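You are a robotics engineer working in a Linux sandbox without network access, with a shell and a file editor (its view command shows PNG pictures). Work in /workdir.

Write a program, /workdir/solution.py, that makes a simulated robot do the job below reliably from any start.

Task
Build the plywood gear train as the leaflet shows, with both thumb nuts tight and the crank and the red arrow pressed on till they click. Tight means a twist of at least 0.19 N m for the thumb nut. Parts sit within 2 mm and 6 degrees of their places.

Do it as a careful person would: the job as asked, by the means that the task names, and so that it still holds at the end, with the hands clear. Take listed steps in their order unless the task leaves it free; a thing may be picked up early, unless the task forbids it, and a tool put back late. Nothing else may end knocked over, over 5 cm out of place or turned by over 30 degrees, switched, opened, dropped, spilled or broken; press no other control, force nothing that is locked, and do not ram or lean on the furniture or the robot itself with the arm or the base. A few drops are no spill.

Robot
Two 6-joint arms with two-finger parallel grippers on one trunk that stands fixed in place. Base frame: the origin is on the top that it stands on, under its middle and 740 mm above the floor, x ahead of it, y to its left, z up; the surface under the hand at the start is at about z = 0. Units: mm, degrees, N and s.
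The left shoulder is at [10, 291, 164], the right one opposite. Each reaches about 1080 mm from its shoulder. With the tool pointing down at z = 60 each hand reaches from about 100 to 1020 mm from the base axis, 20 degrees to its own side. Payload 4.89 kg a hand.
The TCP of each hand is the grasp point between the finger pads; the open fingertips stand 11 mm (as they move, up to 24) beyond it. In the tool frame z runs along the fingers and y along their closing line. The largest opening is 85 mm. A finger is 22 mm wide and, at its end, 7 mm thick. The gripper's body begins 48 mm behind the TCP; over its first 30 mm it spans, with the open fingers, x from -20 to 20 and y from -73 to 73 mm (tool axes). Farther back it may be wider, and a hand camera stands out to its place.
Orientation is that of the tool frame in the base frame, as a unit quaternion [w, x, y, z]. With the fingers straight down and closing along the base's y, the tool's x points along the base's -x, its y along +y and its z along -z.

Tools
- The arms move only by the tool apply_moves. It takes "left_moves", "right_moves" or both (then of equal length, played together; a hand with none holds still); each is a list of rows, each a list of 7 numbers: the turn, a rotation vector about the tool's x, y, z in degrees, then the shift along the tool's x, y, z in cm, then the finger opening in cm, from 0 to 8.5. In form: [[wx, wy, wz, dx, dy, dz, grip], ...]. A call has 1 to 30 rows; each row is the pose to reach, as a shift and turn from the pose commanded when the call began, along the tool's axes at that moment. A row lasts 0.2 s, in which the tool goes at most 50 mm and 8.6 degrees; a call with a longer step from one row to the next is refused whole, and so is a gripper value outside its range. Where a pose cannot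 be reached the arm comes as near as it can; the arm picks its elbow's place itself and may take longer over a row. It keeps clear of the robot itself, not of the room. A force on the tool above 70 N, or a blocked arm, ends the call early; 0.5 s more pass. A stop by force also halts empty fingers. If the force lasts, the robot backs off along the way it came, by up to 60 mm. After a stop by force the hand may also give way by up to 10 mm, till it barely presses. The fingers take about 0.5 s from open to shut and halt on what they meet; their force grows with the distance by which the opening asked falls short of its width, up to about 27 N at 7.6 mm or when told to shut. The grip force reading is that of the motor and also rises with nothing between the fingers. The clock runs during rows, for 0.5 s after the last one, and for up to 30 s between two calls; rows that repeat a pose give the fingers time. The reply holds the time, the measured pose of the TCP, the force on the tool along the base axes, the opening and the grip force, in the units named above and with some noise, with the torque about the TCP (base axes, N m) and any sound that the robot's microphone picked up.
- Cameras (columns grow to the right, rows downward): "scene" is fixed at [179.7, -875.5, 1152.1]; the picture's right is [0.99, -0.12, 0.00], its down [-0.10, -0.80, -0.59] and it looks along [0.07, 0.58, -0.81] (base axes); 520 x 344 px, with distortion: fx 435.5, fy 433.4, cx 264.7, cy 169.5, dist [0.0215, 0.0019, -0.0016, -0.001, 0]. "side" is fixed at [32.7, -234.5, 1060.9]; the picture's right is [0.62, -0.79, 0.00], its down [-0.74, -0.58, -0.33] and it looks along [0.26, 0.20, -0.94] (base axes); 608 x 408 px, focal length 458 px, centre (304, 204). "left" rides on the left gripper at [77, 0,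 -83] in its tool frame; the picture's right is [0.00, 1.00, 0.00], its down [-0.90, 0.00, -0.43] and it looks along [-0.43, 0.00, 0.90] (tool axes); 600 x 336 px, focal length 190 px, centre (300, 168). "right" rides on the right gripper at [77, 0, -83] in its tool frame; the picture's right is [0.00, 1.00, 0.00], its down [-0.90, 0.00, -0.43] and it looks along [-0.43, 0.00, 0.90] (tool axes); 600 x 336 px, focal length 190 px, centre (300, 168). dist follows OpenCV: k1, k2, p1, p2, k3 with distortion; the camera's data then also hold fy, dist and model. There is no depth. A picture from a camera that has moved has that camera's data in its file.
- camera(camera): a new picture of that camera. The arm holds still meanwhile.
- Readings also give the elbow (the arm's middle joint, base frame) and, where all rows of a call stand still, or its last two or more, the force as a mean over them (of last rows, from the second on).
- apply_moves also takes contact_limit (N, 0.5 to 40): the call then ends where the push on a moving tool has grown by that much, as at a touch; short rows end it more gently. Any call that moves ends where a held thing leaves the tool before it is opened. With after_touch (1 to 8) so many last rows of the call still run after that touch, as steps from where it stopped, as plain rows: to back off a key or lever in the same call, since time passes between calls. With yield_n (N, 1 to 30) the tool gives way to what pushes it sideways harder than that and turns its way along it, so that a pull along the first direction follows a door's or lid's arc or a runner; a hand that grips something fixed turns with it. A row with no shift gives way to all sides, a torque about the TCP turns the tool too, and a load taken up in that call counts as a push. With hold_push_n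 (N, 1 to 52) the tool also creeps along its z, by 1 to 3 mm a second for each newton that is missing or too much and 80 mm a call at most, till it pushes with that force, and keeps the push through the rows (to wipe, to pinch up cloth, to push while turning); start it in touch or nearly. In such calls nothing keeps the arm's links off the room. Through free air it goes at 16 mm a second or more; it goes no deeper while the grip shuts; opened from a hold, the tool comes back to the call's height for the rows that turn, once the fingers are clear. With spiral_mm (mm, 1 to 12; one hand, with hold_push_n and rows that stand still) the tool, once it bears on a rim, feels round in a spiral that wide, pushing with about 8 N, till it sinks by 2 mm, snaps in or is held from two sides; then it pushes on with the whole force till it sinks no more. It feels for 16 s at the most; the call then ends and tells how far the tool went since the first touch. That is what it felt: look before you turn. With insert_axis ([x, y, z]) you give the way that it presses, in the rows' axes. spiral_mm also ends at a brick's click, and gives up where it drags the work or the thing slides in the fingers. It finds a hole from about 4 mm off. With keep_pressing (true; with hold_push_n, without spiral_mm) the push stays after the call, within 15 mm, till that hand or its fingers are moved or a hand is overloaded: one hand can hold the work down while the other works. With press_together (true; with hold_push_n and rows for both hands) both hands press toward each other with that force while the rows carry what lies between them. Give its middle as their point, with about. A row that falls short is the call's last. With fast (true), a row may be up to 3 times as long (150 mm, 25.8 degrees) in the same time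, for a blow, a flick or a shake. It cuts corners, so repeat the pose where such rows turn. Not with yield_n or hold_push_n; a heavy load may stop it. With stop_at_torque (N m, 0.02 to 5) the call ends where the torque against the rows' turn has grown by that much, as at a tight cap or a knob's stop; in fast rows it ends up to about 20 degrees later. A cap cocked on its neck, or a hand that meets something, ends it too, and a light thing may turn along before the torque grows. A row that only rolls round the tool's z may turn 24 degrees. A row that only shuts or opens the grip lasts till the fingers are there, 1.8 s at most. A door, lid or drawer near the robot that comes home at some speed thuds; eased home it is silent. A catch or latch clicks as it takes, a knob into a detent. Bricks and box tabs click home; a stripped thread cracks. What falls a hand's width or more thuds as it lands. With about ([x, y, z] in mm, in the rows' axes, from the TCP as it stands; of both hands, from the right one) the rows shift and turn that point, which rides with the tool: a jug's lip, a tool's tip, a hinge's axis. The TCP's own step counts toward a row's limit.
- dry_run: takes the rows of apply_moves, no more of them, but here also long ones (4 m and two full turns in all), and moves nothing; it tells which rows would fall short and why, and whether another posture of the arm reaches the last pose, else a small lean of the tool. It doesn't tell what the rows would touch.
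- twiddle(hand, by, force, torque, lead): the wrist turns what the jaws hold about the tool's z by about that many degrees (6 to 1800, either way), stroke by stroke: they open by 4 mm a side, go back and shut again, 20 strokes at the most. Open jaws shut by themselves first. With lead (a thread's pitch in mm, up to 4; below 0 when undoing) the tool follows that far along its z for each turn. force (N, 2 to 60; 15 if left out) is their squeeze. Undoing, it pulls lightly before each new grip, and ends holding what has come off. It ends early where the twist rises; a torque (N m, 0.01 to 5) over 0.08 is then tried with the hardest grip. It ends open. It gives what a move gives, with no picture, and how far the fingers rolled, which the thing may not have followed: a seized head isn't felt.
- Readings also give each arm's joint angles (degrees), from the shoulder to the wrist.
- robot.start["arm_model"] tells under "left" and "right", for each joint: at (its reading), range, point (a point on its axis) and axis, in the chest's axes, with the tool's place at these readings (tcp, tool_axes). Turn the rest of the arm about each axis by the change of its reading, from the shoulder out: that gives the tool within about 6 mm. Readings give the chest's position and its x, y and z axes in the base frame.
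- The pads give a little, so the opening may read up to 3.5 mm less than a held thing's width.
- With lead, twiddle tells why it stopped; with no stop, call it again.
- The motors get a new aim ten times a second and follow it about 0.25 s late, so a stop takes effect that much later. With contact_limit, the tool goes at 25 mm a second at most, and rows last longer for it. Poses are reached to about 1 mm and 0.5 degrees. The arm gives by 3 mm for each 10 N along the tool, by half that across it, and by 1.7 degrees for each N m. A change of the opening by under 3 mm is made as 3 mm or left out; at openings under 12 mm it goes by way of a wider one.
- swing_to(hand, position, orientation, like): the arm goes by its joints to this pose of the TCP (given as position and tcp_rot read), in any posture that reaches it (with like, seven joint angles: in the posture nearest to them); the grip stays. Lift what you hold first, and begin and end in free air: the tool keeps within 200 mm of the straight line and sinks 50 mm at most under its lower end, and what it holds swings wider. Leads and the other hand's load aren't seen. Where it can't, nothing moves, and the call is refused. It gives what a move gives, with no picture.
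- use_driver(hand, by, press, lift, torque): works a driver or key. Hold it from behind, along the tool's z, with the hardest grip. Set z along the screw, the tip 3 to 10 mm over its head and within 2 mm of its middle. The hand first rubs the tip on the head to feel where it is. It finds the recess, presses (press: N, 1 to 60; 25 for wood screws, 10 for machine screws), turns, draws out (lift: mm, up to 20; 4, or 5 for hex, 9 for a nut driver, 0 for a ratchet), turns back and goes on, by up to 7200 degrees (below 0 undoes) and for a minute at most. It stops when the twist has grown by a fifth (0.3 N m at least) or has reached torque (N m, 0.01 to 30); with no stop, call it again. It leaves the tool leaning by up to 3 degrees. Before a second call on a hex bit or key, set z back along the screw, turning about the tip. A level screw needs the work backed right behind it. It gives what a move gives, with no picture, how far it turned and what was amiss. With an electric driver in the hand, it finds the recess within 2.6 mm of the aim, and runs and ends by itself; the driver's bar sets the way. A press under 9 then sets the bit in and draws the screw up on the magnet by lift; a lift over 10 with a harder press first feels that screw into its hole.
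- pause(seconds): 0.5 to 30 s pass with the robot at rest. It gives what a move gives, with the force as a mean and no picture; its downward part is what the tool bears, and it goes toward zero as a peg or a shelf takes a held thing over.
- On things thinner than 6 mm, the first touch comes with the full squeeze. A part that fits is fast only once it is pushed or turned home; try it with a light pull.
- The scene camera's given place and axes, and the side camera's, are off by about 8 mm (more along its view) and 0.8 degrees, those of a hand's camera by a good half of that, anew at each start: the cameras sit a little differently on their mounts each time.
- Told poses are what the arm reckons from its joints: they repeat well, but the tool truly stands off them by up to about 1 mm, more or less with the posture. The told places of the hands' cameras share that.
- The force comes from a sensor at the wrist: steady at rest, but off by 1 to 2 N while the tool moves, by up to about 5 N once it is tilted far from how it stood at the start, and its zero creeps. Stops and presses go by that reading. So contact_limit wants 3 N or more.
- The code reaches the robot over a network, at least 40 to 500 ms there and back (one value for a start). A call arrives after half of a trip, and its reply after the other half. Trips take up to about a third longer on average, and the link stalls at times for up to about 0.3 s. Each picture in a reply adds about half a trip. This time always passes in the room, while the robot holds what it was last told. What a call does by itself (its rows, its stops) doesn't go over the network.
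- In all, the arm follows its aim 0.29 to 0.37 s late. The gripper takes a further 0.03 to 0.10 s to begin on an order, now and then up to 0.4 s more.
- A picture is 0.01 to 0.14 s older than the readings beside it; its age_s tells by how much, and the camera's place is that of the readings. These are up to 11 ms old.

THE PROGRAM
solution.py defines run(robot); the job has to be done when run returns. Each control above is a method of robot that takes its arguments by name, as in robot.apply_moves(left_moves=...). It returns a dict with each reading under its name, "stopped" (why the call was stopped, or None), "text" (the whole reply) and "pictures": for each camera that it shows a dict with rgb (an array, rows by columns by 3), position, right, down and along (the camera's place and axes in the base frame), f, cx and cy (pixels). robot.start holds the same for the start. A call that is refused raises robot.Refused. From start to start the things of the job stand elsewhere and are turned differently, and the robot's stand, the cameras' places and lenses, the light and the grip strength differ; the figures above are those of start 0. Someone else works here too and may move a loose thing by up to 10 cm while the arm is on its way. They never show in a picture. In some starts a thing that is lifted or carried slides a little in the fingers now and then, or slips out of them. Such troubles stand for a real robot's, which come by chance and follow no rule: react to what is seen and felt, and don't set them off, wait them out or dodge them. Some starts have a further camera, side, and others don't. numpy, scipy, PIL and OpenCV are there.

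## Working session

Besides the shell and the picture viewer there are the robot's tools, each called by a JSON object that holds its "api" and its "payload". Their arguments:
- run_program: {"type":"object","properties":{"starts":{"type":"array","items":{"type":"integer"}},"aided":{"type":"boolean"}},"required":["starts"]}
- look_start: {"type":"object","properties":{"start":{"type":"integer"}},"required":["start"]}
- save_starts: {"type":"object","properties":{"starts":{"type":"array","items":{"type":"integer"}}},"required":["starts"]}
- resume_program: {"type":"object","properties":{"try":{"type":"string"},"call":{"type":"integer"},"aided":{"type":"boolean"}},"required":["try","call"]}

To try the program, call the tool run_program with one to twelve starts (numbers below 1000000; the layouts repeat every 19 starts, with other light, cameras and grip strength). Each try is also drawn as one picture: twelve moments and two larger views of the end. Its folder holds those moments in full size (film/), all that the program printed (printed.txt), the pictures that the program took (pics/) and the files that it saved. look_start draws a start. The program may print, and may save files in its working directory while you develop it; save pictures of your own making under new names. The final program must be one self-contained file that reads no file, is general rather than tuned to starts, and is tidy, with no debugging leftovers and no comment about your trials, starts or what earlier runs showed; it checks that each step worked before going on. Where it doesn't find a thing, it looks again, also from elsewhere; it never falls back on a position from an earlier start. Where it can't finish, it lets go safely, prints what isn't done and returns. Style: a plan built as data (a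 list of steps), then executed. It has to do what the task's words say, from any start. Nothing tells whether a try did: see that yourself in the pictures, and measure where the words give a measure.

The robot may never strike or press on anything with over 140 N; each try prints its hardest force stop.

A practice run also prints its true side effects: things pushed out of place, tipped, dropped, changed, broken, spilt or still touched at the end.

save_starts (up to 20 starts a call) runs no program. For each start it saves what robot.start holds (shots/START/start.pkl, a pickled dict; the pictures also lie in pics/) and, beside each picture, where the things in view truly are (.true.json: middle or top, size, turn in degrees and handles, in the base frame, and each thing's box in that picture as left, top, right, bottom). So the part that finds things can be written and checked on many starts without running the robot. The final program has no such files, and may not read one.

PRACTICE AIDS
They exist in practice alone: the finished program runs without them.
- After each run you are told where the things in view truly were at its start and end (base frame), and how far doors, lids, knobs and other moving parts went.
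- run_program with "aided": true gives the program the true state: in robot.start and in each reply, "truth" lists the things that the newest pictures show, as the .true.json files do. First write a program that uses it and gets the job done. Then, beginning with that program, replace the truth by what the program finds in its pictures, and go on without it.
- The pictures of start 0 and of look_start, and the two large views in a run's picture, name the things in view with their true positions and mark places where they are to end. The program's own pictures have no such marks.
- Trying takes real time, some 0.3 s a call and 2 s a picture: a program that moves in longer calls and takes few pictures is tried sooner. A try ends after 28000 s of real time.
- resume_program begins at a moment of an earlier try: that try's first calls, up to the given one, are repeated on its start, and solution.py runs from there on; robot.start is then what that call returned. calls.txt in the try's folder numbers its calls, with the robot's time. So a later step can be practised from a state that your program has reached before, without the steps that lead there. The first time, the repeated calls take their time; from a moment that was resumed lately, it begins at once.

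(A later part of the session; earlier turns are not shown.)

```bash
cd /workdir && cat src/f_bench.py
```

```text
# ----------------------------------------------------------------------------
# Finding the things on the table and keeping track of them.
# ----------------------------------------------------------------------------

KIT = (BRIDGE, OUTPUT_GEAR, DOUBLE_GEAR, DOUBLE_GEAR, PINION, ARROW, CRANK,
       NUT, NUT, SLEEVE, SLEEVE, SHORT_SPACER, TALL_SPACER)
FOUND = 0.3         # how sure a find has to be at the first try,
LIKELY = 0.5        # and how sure to need no second look
STILL_THERE = 0.33  # the share of the base's edges that has to be where it is expected
FAIR_FIT = 0.24     # the share of a part's edges that has to fit for it to be seen,
GOOD_FIT = 0.38     # the share that leaves no doubt of its pose,
MARGIN = 0.07       # and how many more have to fit for another pose than the one expected
CLOSE = 190.0       # how far the camera is from a thing that it studies
LEANS = (0, 10, -10, 20, -20, 30, -30)
STEEP_LAST = (-20, -10, 0, 10, 20, 30)


def around(place, reach):
    return place[0] - reach, place[0] + reach, place[1] - reach, place[1] + reach


def room_walls(left, leaflet):
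    """The wall on the left, and the one behind the leaflet with its window sill."""
    return [box(-500, 900, left, left + 50, 0, 1500), box(leaflet.pose[0, 3] + 150, 1000, -1200, 1200, 0, 1500)]


def read_square(gear, views, solids, reach=90):
    """A gear looks alike from tooth to tooth; its square tells which tooth is which. Returns its pose,
    turned by that much at the most."""
    teeth = reach // TOOTH[gear.kind]
    spins = [gear.pose @ turn(tooth * TOOTH[gear.kind] * Z) for tooth in range(-teeth, teeth + 1)]
    up, spread = shift(0, 0, gear.kind.height - SQUARE.height), (0.5, 0.5, 0.3, 0.01, 0.01, 0.01)
    supports = [fit(SQUARE, pose @ up, views, solids, spread, (1.5, 1, 0.7))[1] for pose in spins]
    return spins[int(np.argmax(supports))] if max(supports) > 0.12 else gear.pose


def best_fit(kind, starts, views, solids, *options):
    """The best fit from the starts. Where that is poor, the part may have turned about its axis."""
    def best(spins):
        fits = (fit(kind, start @ turn(spin * Z), views, solids, *options) for spin in spins for start in starts)
        return max(fits, key=lambda result: result[1])

    pose, support = best([0])
    if support < GOOD_FIT and kind in (*GEARS, ARROW, CRANK):
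        spun, better = best([-5, 5, -10, 10, -15, 15, -20, 20])
        if better > support + MARGIN:
            return read_square(Thing(kind, spun), views, solids, 36) if kind in TOOTH else spun, better
    return pose, support


class Bench(Rig):
    """The robot with its eyes."""

    def __init__(self, robot):
        super().__init__(robot)
        self.base, self.base_lost = None, False
        self.left = self.arms[0].root[1] + 170
        self.fitted = {}
        self.failed = []    # tool poses in which a grasp did not work
        self.enough = FOUND     # how sure a find has to be now
        self.ranges = itertools.cycle((250, 330, 200))

    def picture(self, arm):
        self.call("pause", seconds=0.5)
        return View(self.robot.camera(camera=arm.name)["pictures"][arm.name], arm, self.other(arm))

    def park(self, arm):
        if norm(arm.pose[:3, 3] - arm.home[:3, 3]) > 10 and not self.go(arm, arm.home):
            raise Trouble(f"there is no clear way back for the {arm.name} hand")

    def look_at(self, arm, target, distance, swing=0, leans=LEANS, slack=180):
        """A picture of the target with the camera swung round the hand by about that much, or None."""
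        side = arm.facing + swing
        options = sorted(itertools.product(leans, range(-slack, slack + 1, 30)),
                         key=lambda option: leans.index(option[0]) + abs(option[1]) / 45)
        poses = np.array([pointing_down((0, 0, 0), side + more, lean) for lean, more in options])
        poses[:, :3, 3] = target - (poses @ arm.mount @ np.r_[unit((0, -0.2, 1)) * distance, 1])[:, :3]
        for pose in poses[self.gaps(arm, poses, arm.opening, self.solids(arm.load)) > 15][:12]:
            if self.go(arm, pose):
                return self.picture(arm)
        return None

    def overview(self, x):
        """A picture from high up by each hand."""
        waiting = list(self.arms)
        for arm in self.arms * 2:
            if arm in waiting and self.go(arm, pointing_down((x, arm.front[1], 340), 180)):
                waiting.remove(arm)
        return [self.picture(arm) for arm in self.arms]

    def find_base(self):
        """Finds the base, the leaflet behind it and the wall on the left."""
        for arm in self.arms:
            self.glide(arm, shift(0, 0, max(0, 340 - arm.pose[2, 3])) @ arm.pose, 44)
        self.walls = [box(400, 800, -900, 900, 0, 280)]
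        views = []
        for x in (330, 400, 260):
            views += self.overview(x)
            for view in views[:2]:
                view.arm.cast = colour_cast(view)
            search = Search(views, [])
            self.base, sure = search.find(BASE)
            if sure > 0.4:
                search.add(self.base)
                leaflet, sure = search.find(LEAFLET, (400, 640, -400, 500))
                if sure > 0.4:
                    self.things = [self.base, leaflet]
                    self.left = left_edge(views) or self.left
                    self.walls = room_walls(self.left, leaflet)
                    self.arms[0].home[1, 3] = min(self.arms[0].home[1, 3], self.left - 210)
                    return views
        raise Trouble("the base and the leaflet are not to be seen")

    def scan(self, arm, distance=280):
        """Pictures of the arm's half of the table."""
        self.park(self.other(arm))
        places = ((210, 160), (400, 160), (400, 330), (400, 500), (210, 500), (210, 330))
        views = [self.look_at(arm, (x, self.left - 690 + y * arm.side, 10), distance,
                              -90 * arm.side - arm.facing, (10, 0, 20, -10)) for x, y in places]
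        return [view for view in views if view]

    def circle_base(self, arm, distance):
        """Pictures of the base from four sides."""
        self.park(self.other(arm))
        target, sides = self.base.pose[:3, 3] + PLATE_TOP * Z, (90, 180, 270, 0)
        views = [self.look_at(arm, target, distance, side * arm.side - arm.facing, slack=30) for side in sides]
        return [view for view in views if view]

    def survey(self):
        """Finds how the cameras sit on the hands, and where everything is."""
        for distance in (230, 200, 260):
            far, close, views = self.find_base(), [], []
            for arm in self.arms:
                close += self.circle_base(arm, distance)
                views += self.scan(arm)
            self.base.pose, support = calibrate(self.arms, self.base.pose, close, far[-2:])
            if support > 0.3:
                self.take_stock(far + close + views)
                return self.turn_cradle()
        raise Trouble("the cameras show the base too poorly")

    def take_stock(self, views, area=TABLE):
        """Finds the boards, and in the area the parts that are not yet fitted."""
        self.things = [thing for thing in self.things if thing.kind not in KIT] + list(self.fitted.values())
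        search = Search(views, self.things)
        boards = sorted((kind for kind in BOARDS if not self.loose(kind)), key=lambda kind: -search.find(kind)[1])
        for kind in (*boards, *KIT):
            thing, sure = search.find(kind, area) if self.missing(kind) else (None, 0)
            if sure > self.enough:
                search.add(thing)
                self.things.append(thing)

    def turn_cradle(self):
        """The bridge plate lies on the side of its board that has the cradle."""
        for board, bridge in itertools.product(self.loose(BRIDGE_BOARD), self.loose(BRIDGE)):
            if apply(inverse(board.pose), bridge.middle)[1] < 0:
                board.pose = board.pose @ turn(180 * Z)

    def loose(self, kind):
        return [thing for thing in self.things if thing.kind is kind and thing not in self.fitted.values()]

    def missing(self, kind):
        return sum(thing.kind is kind for thing in self.things) < (*BOARDS, *KIT).count(kind)

    def others(self, thing):
        return [other for other in self.things if other is not thing and other not in (arm.load for arm in self.arms)]

    def on_base(self, part):
        return self.base.solids()[0].distance(part.middle * (1, 1, 0)) < 0

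    def spot(self, thing, views, reach):
        """Looks for the thing in the pictures, that far round its place: on the table, else on the base, else on
        what is built there. Returns how sure the find is; among the base's many edges it counts for less."""
        built = [part for part in self.fitted.values() if part.kind is not thing.kind]
        best, surest = thing.pose, 0.0
        for beneath in ([], [self.base], [self.base, *built])[:2 + bool(built)]:
            search, doubt = Search(views, self.others(thing), beneath), 0.12 * bool(beneath)
            pose, sure = search.polish(thing.kind, thing.pose, views)
            if sure < PLAIN:
                found, surer = search.find(thing.kind, around(thing.middle, reach))
                if surer > sure + 0.03:
                    pose, sure = found.pose, surer
            if sure - doubt > surest:
                best, surest = pose, sure - doubt
            if surest > LIKELY:
                break
        if surest > self.enough:
            thing.pose = best
        return surest

    def nearest_arm(self, place):
        return self.arms_by_distance(place)[0]

    def arms_by_distance(self, place):
        return self.arms[::-1] if place[1] < 0 else self.arms

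    def look_round(self, arm, target, distance=120):
        """Close pictures of the target from three sides."""
        self.park(self.other(arm))
        views = []
        for swing in (0, 70, 70):
            tries = (self.look_at(arm, target, distance + more, swing, STEEP_LAST) for more in (0, 50, 110))
            views += itertools.islice(filter(None, tries), 1)
        return views

    def study(self, thing):
        """Looks closely at a loose thing, and all round if it is gone. Returns the pictures that show it."""
        views, swings = [], [120, 120, 0]
        distance, swing = CLOSE, 0
        for _ in range(7):
            before = thing.middle
            arm = self.nearest_arm(before)
            self.park(self.other(arm))
            view = self.look_at(arm, before, distance + thing.kind.radius / 2, swing, STEEP_LAST if views else LEANS)
            views += [view] if view else []
            sure = self.spot(thing, views, 140) if view else 0
            if sure > self.enough and distance == CLOSE and norm(thing.middle - before) < 30:
                views = self.walk_round(arm, thing, view, sure)
                if views:
                    return views
                break
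            if sure < self.enough and not swings:
                break
            distance, swing = (CLOSE, 0) if sure > self.enough else (300, swings.pop())
        self.things.remove(thing)
        raise Trouble(f"the {thing.kind.name} is no longer where it was")

    def walk_round(self, arm, thing, first, sure):
        """Looks from other sides too where a find is in doubt, lies askew, or has a square or a collar to be read.
        Returns the pictures; none if they tell against the find."""
        kind = thing.kind
        plain = sure > LIKELY and off_level(thing.pose) < 4 and not self.on_base(thing) and not self.failed
        if plain and kind not in (*TOOTH, NUT):
            return [first]
        target = apply(thing.pose, (kind.height - 8) * Z) if kind in TOOTH and plain else thing.middle
        views = [first, *self.look_round(arm, target, max(120, 1.6 * kind.radius))]
        if not plain and self.spot(thing, views, 40) < 0.8 * self.enough:
            return []
        solids, level = self.solids(thing), off_level(thing.pose) < 4
        starts = [thing.pose, thing.pose @ about(kind.middle, 180 * X)][:1 + (kind is NUT)]
        fits = [fit(kind, start, views, solids, FLAT if level else FREE, (2, 1.5, 1, 1)) for start in starts]
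        thing.pose, _ = max(fits, key=lambda result: result[1])
        if self.on_base(thing):
            thing.pose, _ = fit(kind, thing.pose, views, solids, FREE, (2, 1.5, 1, 1))
        if kind in TOOTH:
            thing.pose = read_square(thing, views, solids)
        return views

    def hunt(self, kind):
        """The loose things of the kind; where one is missing, the whole table and the base are searched again."""
        if self.missing(kind):
            distance = next(self.ranges)
            views = [view for arm in self.arms for view in self.scan(arm, distance)]
            views += self.circle_base(self.nearest_arm(self.base.middle), distance - 30)
            self.take_stock(views, WIDER)
            stray = Thing(kind, self.base.pose)
            if self.missing(kind) and self.spot(stray, views, 180) > self.enough:
                self.things.append(stray)
        if not self.loose(kind):
            raise Trouble(f"no {kind.name} is to be seen")
        return self.loose(kind)

    def refit_base(self, view):
        """Fits the base anew and moves the parts on it along. Returns whether it is seen in its place.
        Its long edges also fit where it is off lengthwise, so other places along it are tried too."""
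        level = flat(*self.base.pose[:2, 3], 0, yaw_of(self.base.pose))
        fits = [fit(BASE, level @ shift(x, 0, 0), [view], self.solids(self.base), FLAT, (5, 3, 2, 1.5, 1, 1))
                for x in (0, -5, 5, -10, 10)]
        pose, support = max(fits, key=lambda result: result[1] + 0.06 * (result is fits[0]))
        if support > STILL_THERE:
            self.move_base(pose)
        return support > STILL_THERE

    def check_base(self, views):
        """Gives up the try unless one of the pictures shows the base in its place."""
        self.base_lost = not any(map(self.refit_base, reversed(views)))
        if self.base_lost:
            raise Trouble("the base is not to be seen in its place")

    def find_base_again(self):
        views = self.circle_base(self.nearest_arm(self.base.middle), next(self.ranges) + 60)
        known = [thing for thing in self.others(self.base) if thing not in self.fitted.values()]
        base, sure = Search(views, known).find(BASE, around(self.base.middle, 160))
        if sure > FOUND:
            self.move_base(base.pose)
        self.check_base(views)

    def move_base(self, pose):
        change = pose @ inverse(self.base.pose)
        for thing in (self.base, *self.fitted.values()):
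            thing.pose = rigid(change @ thing.pose)
```

```bash
cd /workdir && cat src/h_skills.py src/i_plan.py
```

```text
# ----------------------------------------------------------------------------
# Taking parts and fitting them.
# ----------------------------------------------------------------------------

TRIES = 8
HOVER = 108.0               # a load stays above this until the base has been seen again
TOUCH = 6.0                 # N
PUSHES = (14, 26, 38, 52)   # N, one after the other till a hub clicks
TIGHT = 0.27                # N m
ASKEW = 3.0                 # the arrow and the crank may point off by less than this
HANGING = 0.4               # how sure a find on a pin has to be
DOWN = 2.5                  # a part that is seen higher above its seat is not down
THREAD = 1.0                # mm a turn
WIGGLES = (1.5, -1.5, 3, -3, 4.5, -4.5, 7, -7, 10)  # turns that are tried where teeth stand on teeth
IN_HAND = (3, 1, 0.3, 0.3, 1, 3)                    # how far a load may lie off in the fingers,
SLID = (5, 1, 2, 0.5, 8, 3)                         # how far if it has slid (with z along the camera's ray),
ON_PIN = (0.4, 0.4, 5, 0.5, 0.5, 5)                 # and how far a part on its pin


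@dataclass(eq=False)
class Step:
    """A part and its seat."""
    kind: Kind
    where: str
    x: float                    # along the base
    z: float                    # the height of the part's underside
    entry: float                # the height at which it meets its pin
    driver: float = None        # the axle whose gear it meshes with or sits on
    fasten: object = None       # what is done once it has slid down
    proud: float = 0.0          # how far above its seat it stands till then

    def __str__(self):
        return f"the {self.kind.name} {self.where}"


class Handler(Planner):
    """Takes parts, sees how they lie in the hand, and sets them down."""

    def way_in(self, part, move):
        """The pose from which the hand can go straight to the part, or None. Beside the arm's foot,
        the way along the tool's own axis may be in reach where the usual, steeper one is not."""
        arm, tool, solids = move.arm, part.pose @ move.grasp, self.solids(part)
        usual, flatter = backed(tool, APPROACH - 10, self.on_base(part)), tool @ shift(0, 0, -45)
        if self.in_reach(arm, creeping(arm.aim, usual, tool)):
            return usual
        way = creeping(arm.aim, flatter, tool)
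        hand = placed(way, hand_balls(move.opening))
        load = placed(way[:-2] @ inverse(move.grasp), part.kind.balls)
        clear = solid_gaps(hand, solids + part.solids()).min() > SPARE / 2 and solid_gaps(load, solids).min() > 0
        return flatter if clear and not self.on_base(part) and self.in_reach(arm, way) else None

    def seize(self, part, move, views):
        """Brings the hand to the part, with a last look on the way, and shuts it.
        Returns False, with nothing touched, where the hand can't get there."""
        arm, kind, upward = move.arm, part.kind, self.on_base(part)
        self.park(self.other(arm))
        self.set_grip(arm, move.opening)
        if not self.go(arm, backed(part.pose @ move.grasp, APPROACH, upward)):
            self.failed.append(part.pose @ move.grasp)
            return False
        view, solids = self.picture(arm), self.solids(part)
        pose, support = fit(kind, part.pose, [view], solids, FLAT)
        if support > 0.2 and norm(apply(pose, kind.middle) - part.middle) < 3.5:
            spread = FLAT if off_level(part.pose) < 4 else FREE
            part.pose, _ = fit(kind, pose, [view, view, *views], solids, spread, (1.5, 1, 1))
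        elif len(self.failed) < 2:
            self.failed.append(part.pose @ move.grasp)
            raise Trouble(f"the {kind.name} seems to have moved")
        tool, move.via = part.pose @ move.grasp, self.way_in(part, move)
        if move.via is None:
            self.barred.append(tool)
            return False
        self.feel(arm, tool, TOUCH, move.via)
        if norm(arm.pose[:3, 3] - tool[:3, 3]) < 3:
            self.set_grip(arm, 0)
        if arm.grip or not -4.5 < arm.opening - move.width < 2.5:
            self.failed.append(tool)
            self.set_grip(arm, move.opening)
            self.glide(arm, backed(tool, APPROACH, upward), via=move.via)
            raise Trouble(f"the fingers did not close on the {kind.name} as they should")
        arm.load, arm.origin, arm.span = part, part.pose, move.width
        arm.hold = inverse(arm.pose) @ part.pose
        arm.hold[1, 3] = inverse(move.grasp)[1, 3]
        return True

    def take(self, part, seat, views):
        """Lifts the part by the best grasp that the hand can get to. Returns the move that it belongs to."""
        for _ in range(12):
            move = self.choose_move(part, seat)
            if self.seize(part, move, views):
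                self.glide(move.arm, backed(part.pose @ move.grasp, APPROACH, self.on_base(part)), via=move.via)
                return move
        raise Trouble(f"there is no clear way to the {part.kind.name}")

    def see_load(self, view):
        """Finds how the load lies in the hand. Returns how well that fits."""
        arm = view.arm
        kind, expected = arm.load.kind, view.tool @ arm.hold
        axes = view.tool @ shift(apply(arm.hold, kind.middle))
        pose, support = fit(kind, expected, [view], (), IN_HAND, axes=axes)
        axes = axes @ turn(aligning(Z, (apply(arm.hold, kind.middle) - arm.mount[:3, 3]) * (1, 0, 1)))
        slides = [axes @ nudge([across, 0, 0, 0, pitch, 0]) @ inverse(axes) @ expected
                  for across, pitch in itertools.product((0, -3.5, 3.5, -7, 7), (0, -8, 8))]
        slid, better = best_fit(kind, slides, [view], (), SLID, (3, 2, 1.5, 1, 1, 1), axes)
        if better > support + MARGIN:
            pose, support = slid, better
        arm.load.pose, arm.hold = pose, inverse(view.tool) @ pose
        return support

    def release(self, arm):
        part, arm.load = arm.load, None
        part.pose = arm.pose @ arm.hold
        self.set_grip(arm, arm.span + RELEASE)

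    def rise(self, arm):
        """Draws the hand straight up, also from a push; where the arm's foot is in the way, along its own axis."""
        if not self.follow(arm, straight(arm.aim, backed(arm.aim, APPROACH, True)), 25):
            self.follow(arm, straight(arm.aim, arm.aim @ shift(0, 0, -45)), 25)

    def carry(self, arm, tool, above):
        """Brings the load to that far above a pose of the tool."""
        if not self.go(arm, backed(tool, above, True)):
            self.barred.append(tool)
            raise Trouble(f"there is no clear way for the {arm.load.kind.name}")

    def set_down(self, arm, goal):
        self.carry(arm, goal @ inverse(arm.hold), APPROACH)
        self.see_load(self.picture(arm))
        tool = goal @ inverse(arm.hold)
        self.feel(arm, backed(tool, -3, True), 4, backed(tool, APPROACH - 10, True))
        self.release(arm)
        self.rise(arm)

    def recover(self):
        """Gets the hands clear, and puts a load back where it was taken."""
        for arm in self.arms:
            for _ in range(2):
                with contextlib.suppress(Trouble):
                    if arm.load in self.fitted.values():
                        self.release(arm)
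                    if arm.pose[2, 3] < 160:
                        self.rise(arm)
                    if arm.load:
                        self.set_down(arm, arm.origin)
                    break


class Builder(Handler):
    """Fits parts on the base."""

    def __init__(self, robot):
        super().__init__(robot)
        self.done = set()
        self.tries = collections.Counter()

    def gear_on(self, axle):
        return next(part for step, part in self.fitted.items() if step.x == axle and step.kind in GEARS)

    def seat(self, step, driven=True):
        """Where the step's part belongs, turned to suit the gear that drives it."""
        spin = 0.0
        if driven and step.driver is not None:
            spin = yaw_of(self.gear_on(step.driver).pose) - yaw_of(self.base.pose)
            spin = -wrap(spin, 36) / RATIO if step.kind in GEARS else wrap(spin, 90)
        return self.base.pose @ flat(step.x, 0, step.z, spin)

    def over(self, arm, step, twin, z):
        """The tool's pose with the load over its seat at that height."""
        return shift(0, 0, z - step.z) @ self.seat(step) @ twin @ inverse(arm.hold)

    @staticmethod
    def height(kind, pose):
        """How high the underside of an upright part is."""
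        return apply(pose, kind.middle)[2] - kind.middle[2]

    def read_shaft(self, gear):
        """Finds how a fitted gear and its square are turned."""
        views = self.look_round(self.nearest_arm(gear.middle), apply(gear.pose, (gear.kind.height - 8) * Z))
        self.check_base(views)
        self.refit_spin(gear, views, np.arange(-0.5, 0.5, 0.25) * TOOTH[gear.kind])
        gear.pose = read_square(gear, views, self.solids(gear))

    def refit_spin(self, gear, views, spins=(0,)):
        fits = [fit(gear.kind, gear.pose @ turn(spin * Z), views, self.solids(gear), (0.3, 0.3, 0.3, 0.01, 0.01, 5))
                for spin in spins]
        pose, support = max(fits, key=lambda result: result[1])
        if support > 0.25:
            gear.pose = gear.pose @ turn(wrap(yaw_of(pose) - yaw_of(gear.pose)) * Z)

    def line_up(self, arm, step):
        """Sees how the load, the base and the driving gear stand."""
        view = self.picture(arm)
        if self.see_load(view) < 0.15:
            raise Trouble(f"the {step.kind.name} has turned in the fingers")
        self.check_base([view])
        if step.driver is not None:
            self.refit_spin(self.gear_on(step.driver), [view])

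    def bring_over(self, arm, step, twin):
        """Brings the load to just above its pin."""
        self.carry(arm, self.over(arm, step, twin, step.z), HOVER - step.z)
        self.line_up(arm, step)
        self.feel(arm, self.over(arm, step, twin, step.entry + 7), 4, self.over(arm, step, twin, HOVER - 3))
        self.line_up(arm, step)

    def lower(self, arm, step, tool):
        """Slides the load down from that pose of the tool. It feels for the pin where the load bears
        on a rim, and turns a gear a little where it stands on teeth."""
        rest, wiggles, spirals = step.z + step.proud, [0, *WIGGLES], 3
        while True:
            self.feel(arm, backed(tool, rest - 6 - self.height(step.kind, tool @ arm.hold), True), TOUCH + 2, tool)
            above = self.height(step.kind, arm.pose @ arm.hold) - rest
            if above < 1.8:
                return
            if step.kind in GEARS and step.driver is not None and 3.5 < above < 8.5 and len(wiggles) > 1:
                self.feel(arm, backed(arm.aim, 2, True), TOUCH)
                tool = about((arm.aim @ arm.hold)[:3, 3], (wiggles[1] - wiggles.pop(0)) * Z) @ arm.aim
            elif spirals:
                self.play(arm, [arm.aim] * 3, hold_push_n=8, spiral_mm=4, insert_axis=(-arm.pose[2, :3]).tolist())
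                tool, spirals = arm.aim, spirals - 1
            elif above < min(6, step.entry - rest - 4):
                return
            else:
                raise Trouble(f"the {step.kind.name} does not go down")

    def straighten(self, arm, step, twin):
        """Turns the load on its pin to lie as the leaflet shows. The gear that drives it turns along."""
        pose, gear = arm.aim @ arm.hold, self.gear_on(step.driver)
        spin = wrap(yaw_of(self.seat(step, False) @ twin) - yaw_of(pose))
        self.feel(arm, about(pose[:3, 3], spin * Z) @ backed(arm.aim, 0.3, True), TOUCH)
        gear.pose = gear.pose @ turn(spin * (-RATIO if step.kind in GEARS else 1) * Z)

    def find_on_pin(self, step, part, views, least=FAIR_FIT):
        """Finds a part on its pin. Returns how far above its seat it is, or None if it is not seen there."""
        if not views:
            return None
        self.refit_base(views[-1])
        kind, seat = part.kind, self.seat(step)
        upright = turn(aligning(part.pose[:3, 2], Z * np.sign(part.pose[2, 2]))) @ part.pose
        starts = [shift(apply(seat, kind.middle + above * Z) - apply(upright, kind.middle)) @ upright
                  for above in np.arange(0, min(step.entry - step.z, 26), 3.2)]
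        pose, support = best_fit(kind, starts, views, self.solids(part), ON_PIN)
        above = self.height(kind, pose) - step.z
        if support < least or above < -2.2 or norm((apply(pose, kind.middle) - apply(seat, kind.middle))[:2]) > 2:
            return None
        part.pose = pose
        return above

    def look_at_pin(self, step):
        target = apply(self.seat(step), step.kind.middle)
        return self.look_round(self.nearest_arm(target), target, max(130, 1.6 * step.kind.radius))

    def slide_on(self, arm, step, twin):
        """Puts the load on its pin, lets go and sees that it is down; if need be, from all sides."""
        part = arm.load
        self.lower(arm, step, self.over(arm, step, twin, step.entry + 4))
        if step.driver is not None:
            self.straighten(arm, step, twin)
        self.release(arm)
        above = self.find_on_pin(step, part, [self.picture(arm)], GOOD_FIT if step.kind in GEARS else FAIR_FIT)
        self.rise(arm)
        if above is None or above > step.proud + DOWN:
            above = self.find_on_pin(step, part, self.look_at_pin(step))
        if above is None or above > step.proud + DOWN:
            raise Trouble(f"the {step.kind.name} is not down on its seat")
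        self.fitted[step] = part

    def locate(self, step):
        """The part for the step and pictures that show it. It may have been left or have fallen on its pin."""
        kind, seat = step.kind, self.seat(step)
        over = [part for part in self.loose(kind) if norm((part.pose - seat)[:2, 3]) < 8]
        views = self.look_at_pin(step) if over or self.missing(kind) else []
        if views:
            self.check_base(views)
            rest = [thing for thing in self.things if thing not in over]
            pose, sure = Search(views, rest, rest).hanging(kind, self.seat(step), step.entry)
            if sure > HANGING:
                part = Thing(kind, pose)
                if kind in TOOTH:
                    part.pose = read_square(part, views, self.solids(*over))
                self.things = [*rest, part]
                return part, views
        part = min(self.hunt(kind), key=lambda thing: norm(thing.middle - seat[:3, 3]))
        return part, self.study(part)

    def put_on(self, step):
        """Brings a part to its seat, by way of the table where one grasp won't do. Returns the arm that did."""
        for _ in range(5):
            part, views = self.locate(step)
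            seat = self.seat(step)
            move = self.take(part, seat, views)
            if move.direct:
                twin = inverse(seat) @ move.goal
                self.bring_over(move.arm, step, twin)
                self.snaps = 0
                self.slide_on(move.arm, step, twin)
                return move.arm
            self.set_down(move.arm, move.goal)
        raise Trouble(f"the {step.kind.name} can't be taken the right way")

    def stand_over(self, first, place, opening, sweep=0):
        """Brings a hand upright above the place, with room to roll by that sweep; the first one if it can.
        Returns the arm and its tool's pose at the place."""
        solids = self.solids(*self.fitted.values())
        for least, arm in itertools.product((8, -KNUCKLE_SLACK), (first, self.other(first))):
            self.park(self.other(arm))
            for swing in sorted(range(-180, 180, 15), key=abs):
                tool = pointing_down(place, arm.facing + swing)
                rolled = tool @ np.array([turn(roll * Z) for roll in range(0, sweep + 1, 15)])
                gaps = self.gaps(arm, rolled, opening, solids)
                if gaps[0] > 8 and gaps.min() > least:
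                    self.set_grip(arm, opening)
                    if self.go(arm, backed(tool, 45, True)):
                        return arm, tool
        raise Trouble("neither hand has room over the base")

    def twiddle(self, arm, **arguments):
        """Turns a nut stroke by stroke. Returns whether it got as tight as asked."""
        reply = self.call("twiddle", hand=arm.name, **arguments)
        arm.aim, arm.grip = arm.pose, arm.opening
        return "torque asked for" in reply["text"]

    def screw_down(self, arm, step):
        """Runs the nut down its thread till it is tight. One that jams on the way is turned back a little."""
        nut, width = self.fitted[step], NUT.handles[0].width
        reach = (tip_reach(width) + 3) * Z
        arm, tool = self.stand_over(arm, apply(self.seat(step), reach), width + 13, 180)
        views = [self.picture(arm)]
        self.check_base(views)
        self.find_on_pin(step, nut, views)
        tool[:3, 3] = apply(self.seat(step), reach)
        if self.feel(arm, backed(tool, self.height(NUT, nut.pose) - step.z, True), TOUCH):
            raise Trouble("the fingers do not go round the thumb nut")
        for _ in range(7):
            left = arm.pose[2, 3] - tool[2, 3]
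            tight = self.twiddle(arm, by=float(np.clip(360 * left / THREAD, 360, 1440)), torque=TIGHT,
                                 lead=THREAD if left > 0 else 0.05)
            if arm.opening < width - 3:
                del self.fitted[step]
                raise Trouble("the thumb nut is not between the fingers")
            if tight:
                seen = self.find_on_pin(step, nut, [self.picture(arm)])
                if (arm.pose[2, 3] - tool[2, 3] if seen is None else seen) < DOWN:
                    return self.rise(arm)
                self.twiddle(arm, by=-180, lead=-THREAD)
                self.set_grip(arm, width + 13)
        raise Trouble("the thumb nut does not get tight")

    def press_home(self, arm, step):
        """Presses the hub with the shut fingertips till it clicks."""
        if not self.snaps:
            arm, tool = self.stand_over(arm, apply(self.seat(step), (ARROW.height + tip_reach(0)) * Z), 0)
            self.feel(arm, backed(tool, -2, True), TOUCH)
            if not self.snaps and abs(arm.pose[2, 3] - tool[2, 3] - step.proud) > 3:
                del self.fitted[step]
                raise Trouble(f"the fingertips do not meet the {step.kind.name} where it should be")
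            for push in PUSHES:
                if not self.snaps:
                    self.play(arm, [arm.aim] * 8, hold_push_n=push)
            self.rise(arm)
        if not self.snaps:
            raise Trouble(f"the {step.kind.name} does not click")
        self.true_up()

    def true_up(self):
        """Sees to it that the arrow and the crank point as the leaflet shows. Either may turn the other."""
        pointers = [step for step in self.fitted if step.fasten is Builder.press_home]
        for _ in range(4):
            if not sum(map(self.point, pointers)):
                return
        raise Trouble("the arrow and the crank do not point the same way")

    def point(self, step):
        """Looks where a part on a square points, and turns it if it is off. Returns whether it was."""
        part, views = self.fitted[step], self.look_at_pin(step)
        self.check_base(views)
        self.refit_spin(part, views, range(-90, 91, 10))
        seat = self.seat(step, False)
        if abs(wrap(yaw_of(part.pose) - yaw_of(seat))) < ASKEW:
            return False
        for arm in self.arms_by_distance(part.middle):
            move = self.direct_move(arm, part, seat)
            if move and self.seize(part, move, views):
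                self.straighten(arm, step, np.eye(4))
                self.release(arm)
                self.rise(arm)
                break
        return True

    def find_fault(self, step):
        """A part may not go on because an earlier one stands too high. Looks at those that can still be lifted;
        the step of such a one counts as not done again. Returns whether there is one."""
        if step in self.fitted or any(map(self.on_base, self.loose(step.kind))):
            return False
        for earlier in reversed(list(self.fitted)):
            if earlier.fasten:
                break
            above = self.find_on_pin(earlier, self.fitted[earlier], self.look_at_pin(earlier))
            if above is not None and above > DOWN:
                print(f"{earlier}: it stands too high")
                del self.fitted[earlier]
                self.done.remove(earlier)
                return True
            if earlier.kind is not SLEEVE:
                break
        return False

    def attempt(self, step, count):
        """Has a try at the step, after that many earlier ones."""
        self.enough, arm = FOUND * 0.9 ** max(0, count - 1), self.arms[count % 2]
        if self.base_lost:
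            self.find_base_again()
        if count in (2, 5) and self.find_fault(step):
            return
        if step not in self.fitted:
            if step.fasten is Builder.press_home:
                self.read_shaft(self.gear_on(step.driver))
            arm = self.put_on(step)
        if step.fasten:
            step.fasten(self, arm, step)
        self.done.add(step)

    def carry_out(self, step):
        """Works on a step of the plan till it is done, or till an earlier one turns out not to be."""
        self.failed, self.barred = [], []
        for arm in self.arms:
            arm.caution = CAUTION
        for count in range(self.tries[step], TRIES):
            self.tries[step] += 1
            try:
                return self.attempt(step, count)
            except Trouble as trouble:
                print(f"{step}: {trouble}")
                self.recover()
        raise Trouble(f"{step} went wrong {TRIES} times")


# ----------------------------------------------------------------------------
# The plan, in the leaflet's order.
# ----------------------------------------------------------------------------

SCREWED = {"fasten": Builder.screw_down, "proud": 5.8}
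PRESSED = {"fasten": Builder.press_home, "proud": 1.2}
PLAN = [
    Step(SHORT_SPACER, "on the third axle", AXLES[2], WASHER_TOP, AXLE_TOPS[2]),
    Step(TALL_SPACER, "on the fourth axle", AXLES[3], WASHER_TOP, AXLE_TOPS[3]),
    Step(PINION, "on the first axle", AXLES[0], WASHER_TOP, AXLE_TOPS[0]),
    Step(DOUBLE_GEAR, "on the second axle", AXLES[1], WASHER_TOP, AXLE_TOPS[1], driver=AXLES[0]),
    Step(DOUBLE_GEAR, "on the third axle", AXLES[2], WASHER_TOP + 9, AXLE_TOPS[2], driver=AXLES[1]),
    Step(OUTPUT_GEAR, "on the fourth axle", AXLES[3], WASHER_TOP + 18, AXLE_TOPS[3], driver=AXLES[2]),
    Step(SLEEVE, "on the first post", POSTS[0], PLATE_TOP, POST_TOP),
    Step(SLEEVE, "on the second post", POSTS[1], PLATE_TOP, POST_TOP),
    Step(BRIDGE, "on the sleeves", 0, BRIDGE_SEAT, SQUARE_TOP),
    Step(NUT, "tight on the first post", POSTS[0], NUT_SEAT, POST_TOP, **SCREWED),
    Step(NUT, "tight on the second post", POSTS[1], NUT_SEAT, POST_TOP, **SCREWED),
    Step(ARROW, "pressed on the output gear", AXLES[3], SHOULDER, SQUARE_TOP, driver=AXLES[3], **PRESSED),
    Step(CRANK, "pressed on the drive pinion", AXLES[0], SHOULDER, SQUARE_TOP, driver=AXLES[0], **PRESSED),
]


def run(robot):
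    builder, to_do = Builder(robot), PLAN
    try:
        builder.survey()
        while to_do:
            builder.carry_out(to_do[0])
            to_do = [step for step in PLAN if step not in builder.done]
        print("The gear train is built.")
    except Trouble as trouble:
        print(f"Stopped, because {trouble}. Not done: {'; '.join(map(str, to_do))}.")
    builder.recover()
    for arm in builder.arms:
        with contextlib.suppress(Trouble):
            builder.park(arm)
```

```bash
cd /workdir && cat src/d_vision2.py; cat dev/x8.py; cat dev/x9.py; cat dev/rv.py
```

```text
# ----------------------------------------------------------------------------
# Searching: colour tells where to look, and many poses are tried there.
# ----------------------------------------------------------------------------

TABLE = (90, 560, -700, 760)        # where things are looked for: x and y from and to,
WIDER = (30, 720, -760, 800)        # and where one may have rolled
PLAIN = 0.62                        # how sure a find is that needs no rival
BOARDS = (BRIDGE_BOARD, GEAR_BOARD)


def rotations(vectors):
    return Rotation.from_rotvec(vectors, degrees=True).as_matrix()


class Search:
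    """A search in some pictures among known things. It covers the table, the boards and the things beneath."""

    def __init__(self, views, known, beneath=()):
        self.views = views
        self.beneath = beneath
        self.solids, self.floors = [], []
        self.open = {view: view.open_pixels([]) for view in views}
        self.random = np.random.default_rng(0)
        for thing in known:
            self.add(thing)

    def add(self, thing):
        """What a known thing covers in the pictures is left out from now on, unless it is searched on."""
        solids, searched = thing.solids(), thing.kind in BOARDS or thing in self.beneath
        floors = solids[:1] if thing.kind in (BASE, *BOARDS) else solids if searched else []
        self.floors += [(thing.kind, solid) for solid in floors]
        if thing.kind not in BOARDS:
            self.solids += solids
            for view, solid in itertools.product(self.views, solids[len(floors) if searched else 0:]):
                corners = apply(inverse(view.camera) @ solid.pose, solid.corners(1.0))
                if corners[:, 2].max() > 30:
                    corners[:, 2] = np.maximum(corners[:, 2], 30)
                    cv2.fillConvexPoly(self.open[view], cv2.convexHull(view.pixels(corners).round().astype("i4")), 0)

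    def floor(self, kind, points):
        """The height at which the kind would rest at the points."""
        heights = np.zeros(points.shape[:-1])
        for owner, solid in self.floors:
            local = np.abs((points[..., :2] - solid.pose[:2, 3]) @ solid.pose[:2, :2])
            beyond = np.linalg.norm(local, axis=-1) - solid.half[0] if solid.round else (local - solid.half[:2]).max(-1)
            top = CRADLE_TOP if (kind, owner) == (BRIDGE, BRIDGE_BOARD) else solid.top
            heights = np.maximum(heights, top * (beyond < -2.5))
        return heights

    def resting(self, kind, turns, anchors, places):
        """Poses with these turns, with the anchor points over these places, let down onto the table."""
        poses = np.tile(np.eye(4), (len(turns), 1, 1))
        poses[:, :3, :3] = turns
        poses[:, :2, 3] = places - (turns @ anchors[..., None])[:, :2, 0]
        if not kind.yaws:
            hull = kind.hull @ turns.transpose(0, 2, 1) + poses[:, None, :3, 3]
            poses[:, 2, 3] = (self.floor(kind, hull) - hull[..., 2]).max(1)
        return poses

    def seeds(self, kind, patch, area):
        """Places in the area that look like the patch, the likeliest first."""
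        colour, size = patch.colour, patch.size
        step = max(2.5, size / 12)
        grid = np.dstack(np.meshgrid(np.arange(*area[:2], step), np.arange(*area[2:], step), 0.0))
        grid[..., 2] = self.floor(kind, grid) + patch.height
        total, weight = 0, 0.02
        for view in self.views:
            pixels = view.project(grid)
            seen = sample(self.open[view], pixels) * (250 / np.linalg.norm(grid - view.camera[:3, 3], axis=2)) ** 3
            total, weight = total + seen * sample(view.paint(colour), pixels), weight + seen
        middle, around = (cv2.GaussianBlur(total / weight, (0, 0), k * size / step) for k in (0.4, 1.2))
        response = middle - around
        peaks = (response > 0.07) & (response >= cv2.dilate(response, np.ones((1 + int(2 * size / step),) * 2)))
        peaks &= response > 0.25 * response.max()
        return grid[peaks][np.argsort(-response[peaks])][:10]

    def best_views(self, kind, place, count):
        """The views that show most of the kind at that place."""
        ring = place + np.column_stack([circle(0.7 * kind.radius, corners=12), np.zeros(12)])
        worth = {view: sample(self.open[view], view.project(ring)[None]).mean() ** 2
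                 / (norm(view.camera[:3, 3] - place) + kind.radius) for view in self.views}
        ranked = sorted(self.views, key=worth.get, reverse=True)[:count]
        return [view for view in ranked if worth[view] > 0.4 * worth[ranked[0]]]

    def scores(self, kind, poses, views):
        """How much of the right colours and edges each pose covers."""
        shape, total = kind.shape, np.zeros(len(poses))
        for view in views:
            local = inverse(view.camera) @ poses
            turns, origins = local[:, :3, :3].transpose(0, 2, 1), local[:, None, :3, 3]
            eyes = -(origins @ local[:, :3, :3])[:, 0]
            for colour, spots in shape.spots.items():
                pixels = view.pixels(spots[:, :3] @ turns + origins)
                worth = (sample(view.paint(colour), pixels) - 0.4) * sample(self.open[view], pixels)
                area = np.maximum(cosines(eyes, spots[:, :3], spots[:, 3:6]), 0) * spots[:, 6]
                total += 2 * (worth * area).sum(1) / spots[:, 6].sum() / len(shape.spots)
            points, along, lengths = shape.outline(eyes, 1 + len(shape.edges) // 130 * 2)
            points = points @ turns + origins
            pixels = view.pixels(points)
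            along = (view.pixels(points + along @ turns) - pixels) * points[..., 2:] / view.f
            sector = np.round(np.arctan2(along[..., 1], along[..., 0]) * 8 / np.pi).astype(int) % 8
            column, row = np.moveaxis(np.clip(pixels + 0.5, 0, view.size - 1).astype(int), 2, 0)
            worth = (view.edge_maps()[sector, row, column] - 0.3) * sample(self.open[view], pixels)
            total += 2 * (worth * lengths * np.linalg.norm(along, axis=2)).sum(1) / shape.edges[:, 12].sum()
        return total / len(views)

    def climb(self, kind, patch, turns, seed, views, tilting, keep=10, brood=20):
        """Starts from each turn at the seed and improves the best poses by trial. Returns them, the best first."""
        anchor, size = patch.points.mean(0), patch.size
        anchors = anchor + (self.random.choice(patch.points, len(turns)) - anchor) * self.random.random((len(turns), 1))
        poses = self.resting(kind, turns, anchors, seed[:2])
        poses = poses[np.argsort(-self.scores(kind, poses, views))[:keep]]
        for scale in (1, 0.8, 0.6, 0.4, 0.3, 0.2, 0.12, 0.07):
            young = np.repeat(poses, brood, 0)
            steps = self.random.normal(0, scale, (len(young), 5)) * (np.arange(len(young)) % brood > 0)[:, None]
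            turns = rotations(steps[:, 2:] * (tilting, tilting, 1) * min(13, 700 / kind.radius)) @ young[:, :3, :3]
            places = (young[:, :3, :3] @ anchor + young[:, :3, 3])[:, :2] + steps[:, :2] * (2 + 0.2 * size)
            young = self.resting(kind, turns, anchor, places)
            scores = self.scores(kind, young, views).reshape(-1, brood)
            poses = young[scores.argmax(1) + brood * np.arange(len(scores))]
        return poses[np.argsort(-scores.max(1))]

    def sureness(self, kind, pose, views, support):
        """How sure a fitted pose is. Enough of the kind has to be in sight and to have the right colours."""
        facing, seen, agreeing = 1e-6, 1e-6, 0
        for view, (colour, spots) in itertools.product(views, kind.shape.spots.items()):
            eye = apply(inverse(pose), view.camera[:3, 3])
            area = np.maximum(cosines(eye[None], spots[:, :3], spots[:, 3:6]), 0) * spots[:, 6]
            pixels = view.project(apply(pose, spots[:, :3]))[None]
            in_sight = area * sample(self.open[view], pixels)
            facing, seen = facing + area.sum(), seen + in_sight.sum()
            agreeing += (in_sight * sample(view.paint(colour), pixels)).sum()
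        likeness = ramp(seen / facing, 0.1, 0.5) * ramp(agreeing / seen, 0.15, 0.45)
        return likeness * (support + 0.3 * self.scores(kind, pose[None], views)[0]) - 0.03 * (off_level(pose) > 4)

    def polish(self, kind, pose, views):
        """Fits a pose to the edges, level if it is nearly so. Returns it and how sure it is."""
        widths = (8, 5, 3, 2, 1.5, 1, 1) if kind.radius > 100 else (2.5, 2, 1.5, 1, 1)
        if off_level(pose) > 4:
            pose, support = fit(kind, pose, views, self.solids, LYING, widths)
        if off_level(pose) <= 4:
            level = turn(aligning(pose[:3, 2], Z * np.sign(pose[2, 2]))) @ pose
            pose = self.resting(kind, level[None, :3, :3], kind.middle, apply(pose, kind.middle)[:2])[0]
            pose, support = fit(kind, pose, views, self.solids, FLAT, widths)
        return pose, self.sureness(kind, pose, views, support)

    def spun(self, kind, pose, views):
        """The pose turned about its axis to where it fits best."""
        if kind is LEAFLET or not kind.period:
            return pose
        spins = pose @ np.array([turn(angle * Z) for angle in np.arange(0, kind.period, 2.0)])
        return spins[self.scores(kind, spins, views).argmax()]

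    def examine(self, kind, patch, seed):
        """The pose that fits best at the seed, and how sure it is."""
        large = kind.radius > 100
        views = self.best_views(kind, seed, 4 if large else 3)
        if not views:
            return None, 0.0
        upright = rotations(np.outer(np.linspace(*kind.yaws or (0, 360), 900 if large else 180), Z))
        starts = [(upright, False)]
        if not kind.yaws:
            starts.append((Rotation.random(700, self.random).as_matrix(), True))
            if not kind.reversible:
                starts.append((upright @ rotations([180, 0, 0]), False))
        found = []
        for turns, tilting in starts:
            poses = self.climb(kind, patch, turns, seed, views, tilting, keep=12 if tilting else 6)
            for pose in poses[:3 if tilting or large else 1]:
                found.append(self.polish(kind, self.spun(kind, pose, views), views))
        return max(found, key=lambda result: result[1])

    def find(self, kind, area=TABLE):
        """The likeliest thing of the kind in the area, or None, and how sure that is."""
        best, surest = None, 0.0
        for patch, seed in ((patch, seed) for patch in kind.patches for seed in self.seeds(kind, patch, area)):
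            pose, sure = self.examine(kind, patch, seed)
            if sure > surest and not (kind.yaws and self.floor(kind, pose[None, :3, 3]).any()):
                best, surest = Thing(kind, pose), sure
            if sure > PLAIN and kind.radius < 100:
                break
        return best, surest

    def hanging(self, kind, seat, top):
        """The pose that fits best on the pin through the seat, upright or cocked, and how sure it is."""
        found, count = [], 2500
        for tilt in (0.5, min(8, 250 / kind.radius)):
            spins = np.outer(self.random.uniform(0, 360 * (kind.radius < 100), count), Z)
            poses = np.tile(seat, (count, 1, 1))
            poses[:, :3, :3] = rotations(self.random.normal(0, tilt, (count, 3))) @ rotations(spins) @ seat[:3, :3]
            poses[:, 2, 3] = self.random.uniform(seat[2, 3], top, count)
            for start in poses[np.argsort(-self.scores(kind, poses, self.views))[:8]]:
                pose, support = fit(kind, start, self.views, self.solids, (1, 1, 4, tilt, tilt, 8))
                found.append((pose, self.sureness(kind, pose, self.views, support)))
        return max(found, key=lambda result: result[1])
exec(open('/workdir/dev/rv.py').read())
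np.set_printoptions(precision=1,suppress=True,linewidth=200)
r=Run('034_start214'); b=r.bench(479); step=PLAN[11]; part=b.loose(ARROW)[0]
for spin in(0,5,11,-11,20,-20,45,-45,90,-90,180):
    seat=b.seat(step,False)@turn(spin*Z); out=[]
    for place in((365,-405),(365,-100),(420,-60),(380,330)):
      part.pose=flat(*place,0,0)
      for arm in b.arms:
        for b.daring in(0,12):
            m=b.direct_move(arm,part,seat); out.append('%5.2f'%m.worth if m else '  -  ')
      out.append('|')
    print(spin,*out)
# route back
r=Run('034_start218'); b=r.bench(448); arm=b.arms[0]; print(arm.pose,arm.posture(arm.pose[None])[0])
solids=b.solids(); print(b.gaps(arm,np.array([arm.pose,arm.home]),arm.opening,solids))
for k,way in enumerate(b.routes(arm,arm.home,NO_LOAD)):
    g=b.gaps(arm,way,arm.opening,solids); i=np.argmax(g<14)
    if k%6==0: print(k,len(way),i,g[i],g.min(),way[i,:3,3],arm.posture(way[i:i+1])[0])
exec(open('/workdir/dev/rv.py').read())
np.set_printoptions(precision=2,suppress=True,linewidth=200)
import collections
C=collections.Counter(); M=[]
for d in sorted(glob.glob('/workdir/runs/027_*')+glob.glob('/workdir/runs/03[014]*')):
    r=Run(os.path.basename(d)); ns=sorted(r.meta)
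    for i,n in enumerate(ns):
        m=r.meta[n]
        if m['tag'][-1]!='seize' or not m['truth'] or n not in r.files or r.meta[ns[i-1]]['tag'][-2]!='study': continue
        v=r.view(n); tip=apply(v.tool,90*Z); part=min((t for t in v.b.things if t.kind in KIT),key=lambda t:norm(t.middle-tip))
        if part.kind is not DOUBLE_GEAR or off_level(part.pose)>4: continue
        T=[t for t in v.truth if t['name']=='double gear']
        if not T: continue
        t=min(T,key=lambda t:norm(t['centre']-part.middle))
        if norm(t['centre']-part.middle)>4: continue
        first=r.view(ns[i-1]); solids=v.b.solids(part); e0=wrap(yaw_of(part.pose)-t['yaw'],180); out=[]
        for name,views,widths in(('first',[first],(2,1.5,1,1)),('first.7',[first],(2,1.5,1,.7)),('seize',[v],(2,1.5,1,1)),('both',[first,v],(2,1.5,1,1)),('both.7',[first,v],(2,1.5,1,.7))):
            F=sorted(((fit(DOUBLE_GEAR,part.pose@turn(s*Z),views,solids,FLAT,widths)) for s in range(-80,81,20)),key=lambda x:-x[1])
            e=wrap(yaw_of(F[0][0])-t['yaw'],180); C[name]+=abs(e)>6; out.append('%s %.0f(%.3f)'%(name,e,F[0][1]-F[1][1])); M.append((name,(F[0][1]-F[1][1])*(1 if abs(e)<6 else -1)))
        C['all']+=1; C['old']+=abs(e0)>6
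        if abs(e0)>6 or any(x[1]<0 for x in M[-5:]): print(r.name,n,'old %.0f'%e0,*out)
print(C)
for name in('first','first.7','seize','both','both.7'): print(name,np.percentile([x[1] for x in M if x[0]==name],[0,5,25,50])*100)
# reload the views of a run
exec(open('/workdir/dev/data.py').read())
ALLKINDS={k.name:k for k in(BASE,LEAFLET,GEAR_BOARD,BRIDGE_BOARD,*KIT)}
class Stub:
    class Refused(Exception): pass
    def __init__(s,n): s.start=pickle.load(open(f'/workdir/shots/{n%19}/start.pkl','rb'))
class Run:
    def __init__(s,name):
        s.name=name; s.dir='/workdir/runs/'+name; s.d=pickle.load(open(s.dir+'/spy.pkl','rb')); s.meta={m['n']:m for m in s.d['views']}; s.stub=Stub(int(name.split('start')[1]))
        s.files=sorted(f for f in glob.glob(s.dir+'/pics/*.png') if ('left' in f or 'right' in f) and not os.path.basename(f).startswith('000'))
        s.files.sort(key=lambda f:int(os.path.basename(f).split('_')[0])); s.files=dict(zip(s.meta,s.files[-len(s.meta):]))
    def bench(s,n):
        st=s.meta[n]['state']; b=Builder(s.stub)
        b.things=[Thing(ALLKINDS[k],np.array(p)) for k,p in st['things']]; b.base=b.things[0] if b.things else None; b.left=st['left']; b.walls=room_walls(b.left,b.things[1]) if b.things else []
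        b.fitted={PLAN[i]:b.things[j] for i,j in st['fitted'].items()}
        for a,d in zip(b.arms,st['arms']):
            a.mount,a.cast,a.home,a.grip,a.hold,a.pose,a.opening=d['mount'],d['cast'],d['home'],d['grip'],d['hold'],d['pose'],d['opening']; a.aim=a.pose; a.load=None if d['load'] is None else b.things[d['load']]
        return b
    def view(s,n,b=None):
        m=s.meta[n]; c=s.bench(n); arm=c.arms[m['cam']=='right']; cam=m['tool']@CAMERA_MOUNT
        p=dict(rgb=cv2.imread(s.files[n])[...,::-1].copy(),right=cam[:3,0],down=cam[:3,1],along=cam[:3,2],position=cam[:3,3],f=m['f'],cx=m['centre'][0]+.5,cy=m['centre'][1]+.5)
        v=View(p,arm,c.other(arm)); v.n=n; v.truth=m['truth']; v.tag=m['tag']; v.b=c
        if b: v.arm=b.arms[m['cam']=='right']
        return v
    def near(s,v,kind,place):
        return min((t for t in v.b.things if t.kind is kind),key=lambda t:norm(t.middle[:2]-place[:2]))
def zoom(v,centre,items=(),k=6,size=240,stretch=False):
    u=v.project(np.array(centre,float)[None])[0]; M=np.array([[k,0,size/2-k*u[0]],[0,k,size/2-k*u[1]]],float)
    im=cv2.warpAffine(v.rgb[...,::-1].copy(),M,(size,size),flags=cv2.INTER_CUBIC)
    if stretch: im=cv2.normalize(im,None,0,255,cv2.NORM_MINMAX)
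    for kind,p in items:
        pts,_,off,tr=v.compare(kind,p,[],1)
        if len(pts):
            for q,w in zip(v.project(pts),tr): cv2.circle(im,tuple(np.round(M@[*q,1]).astype(int).tolist()),1,(255,0,255) if w>.2 else (255,255,0),-1)
    return im
```

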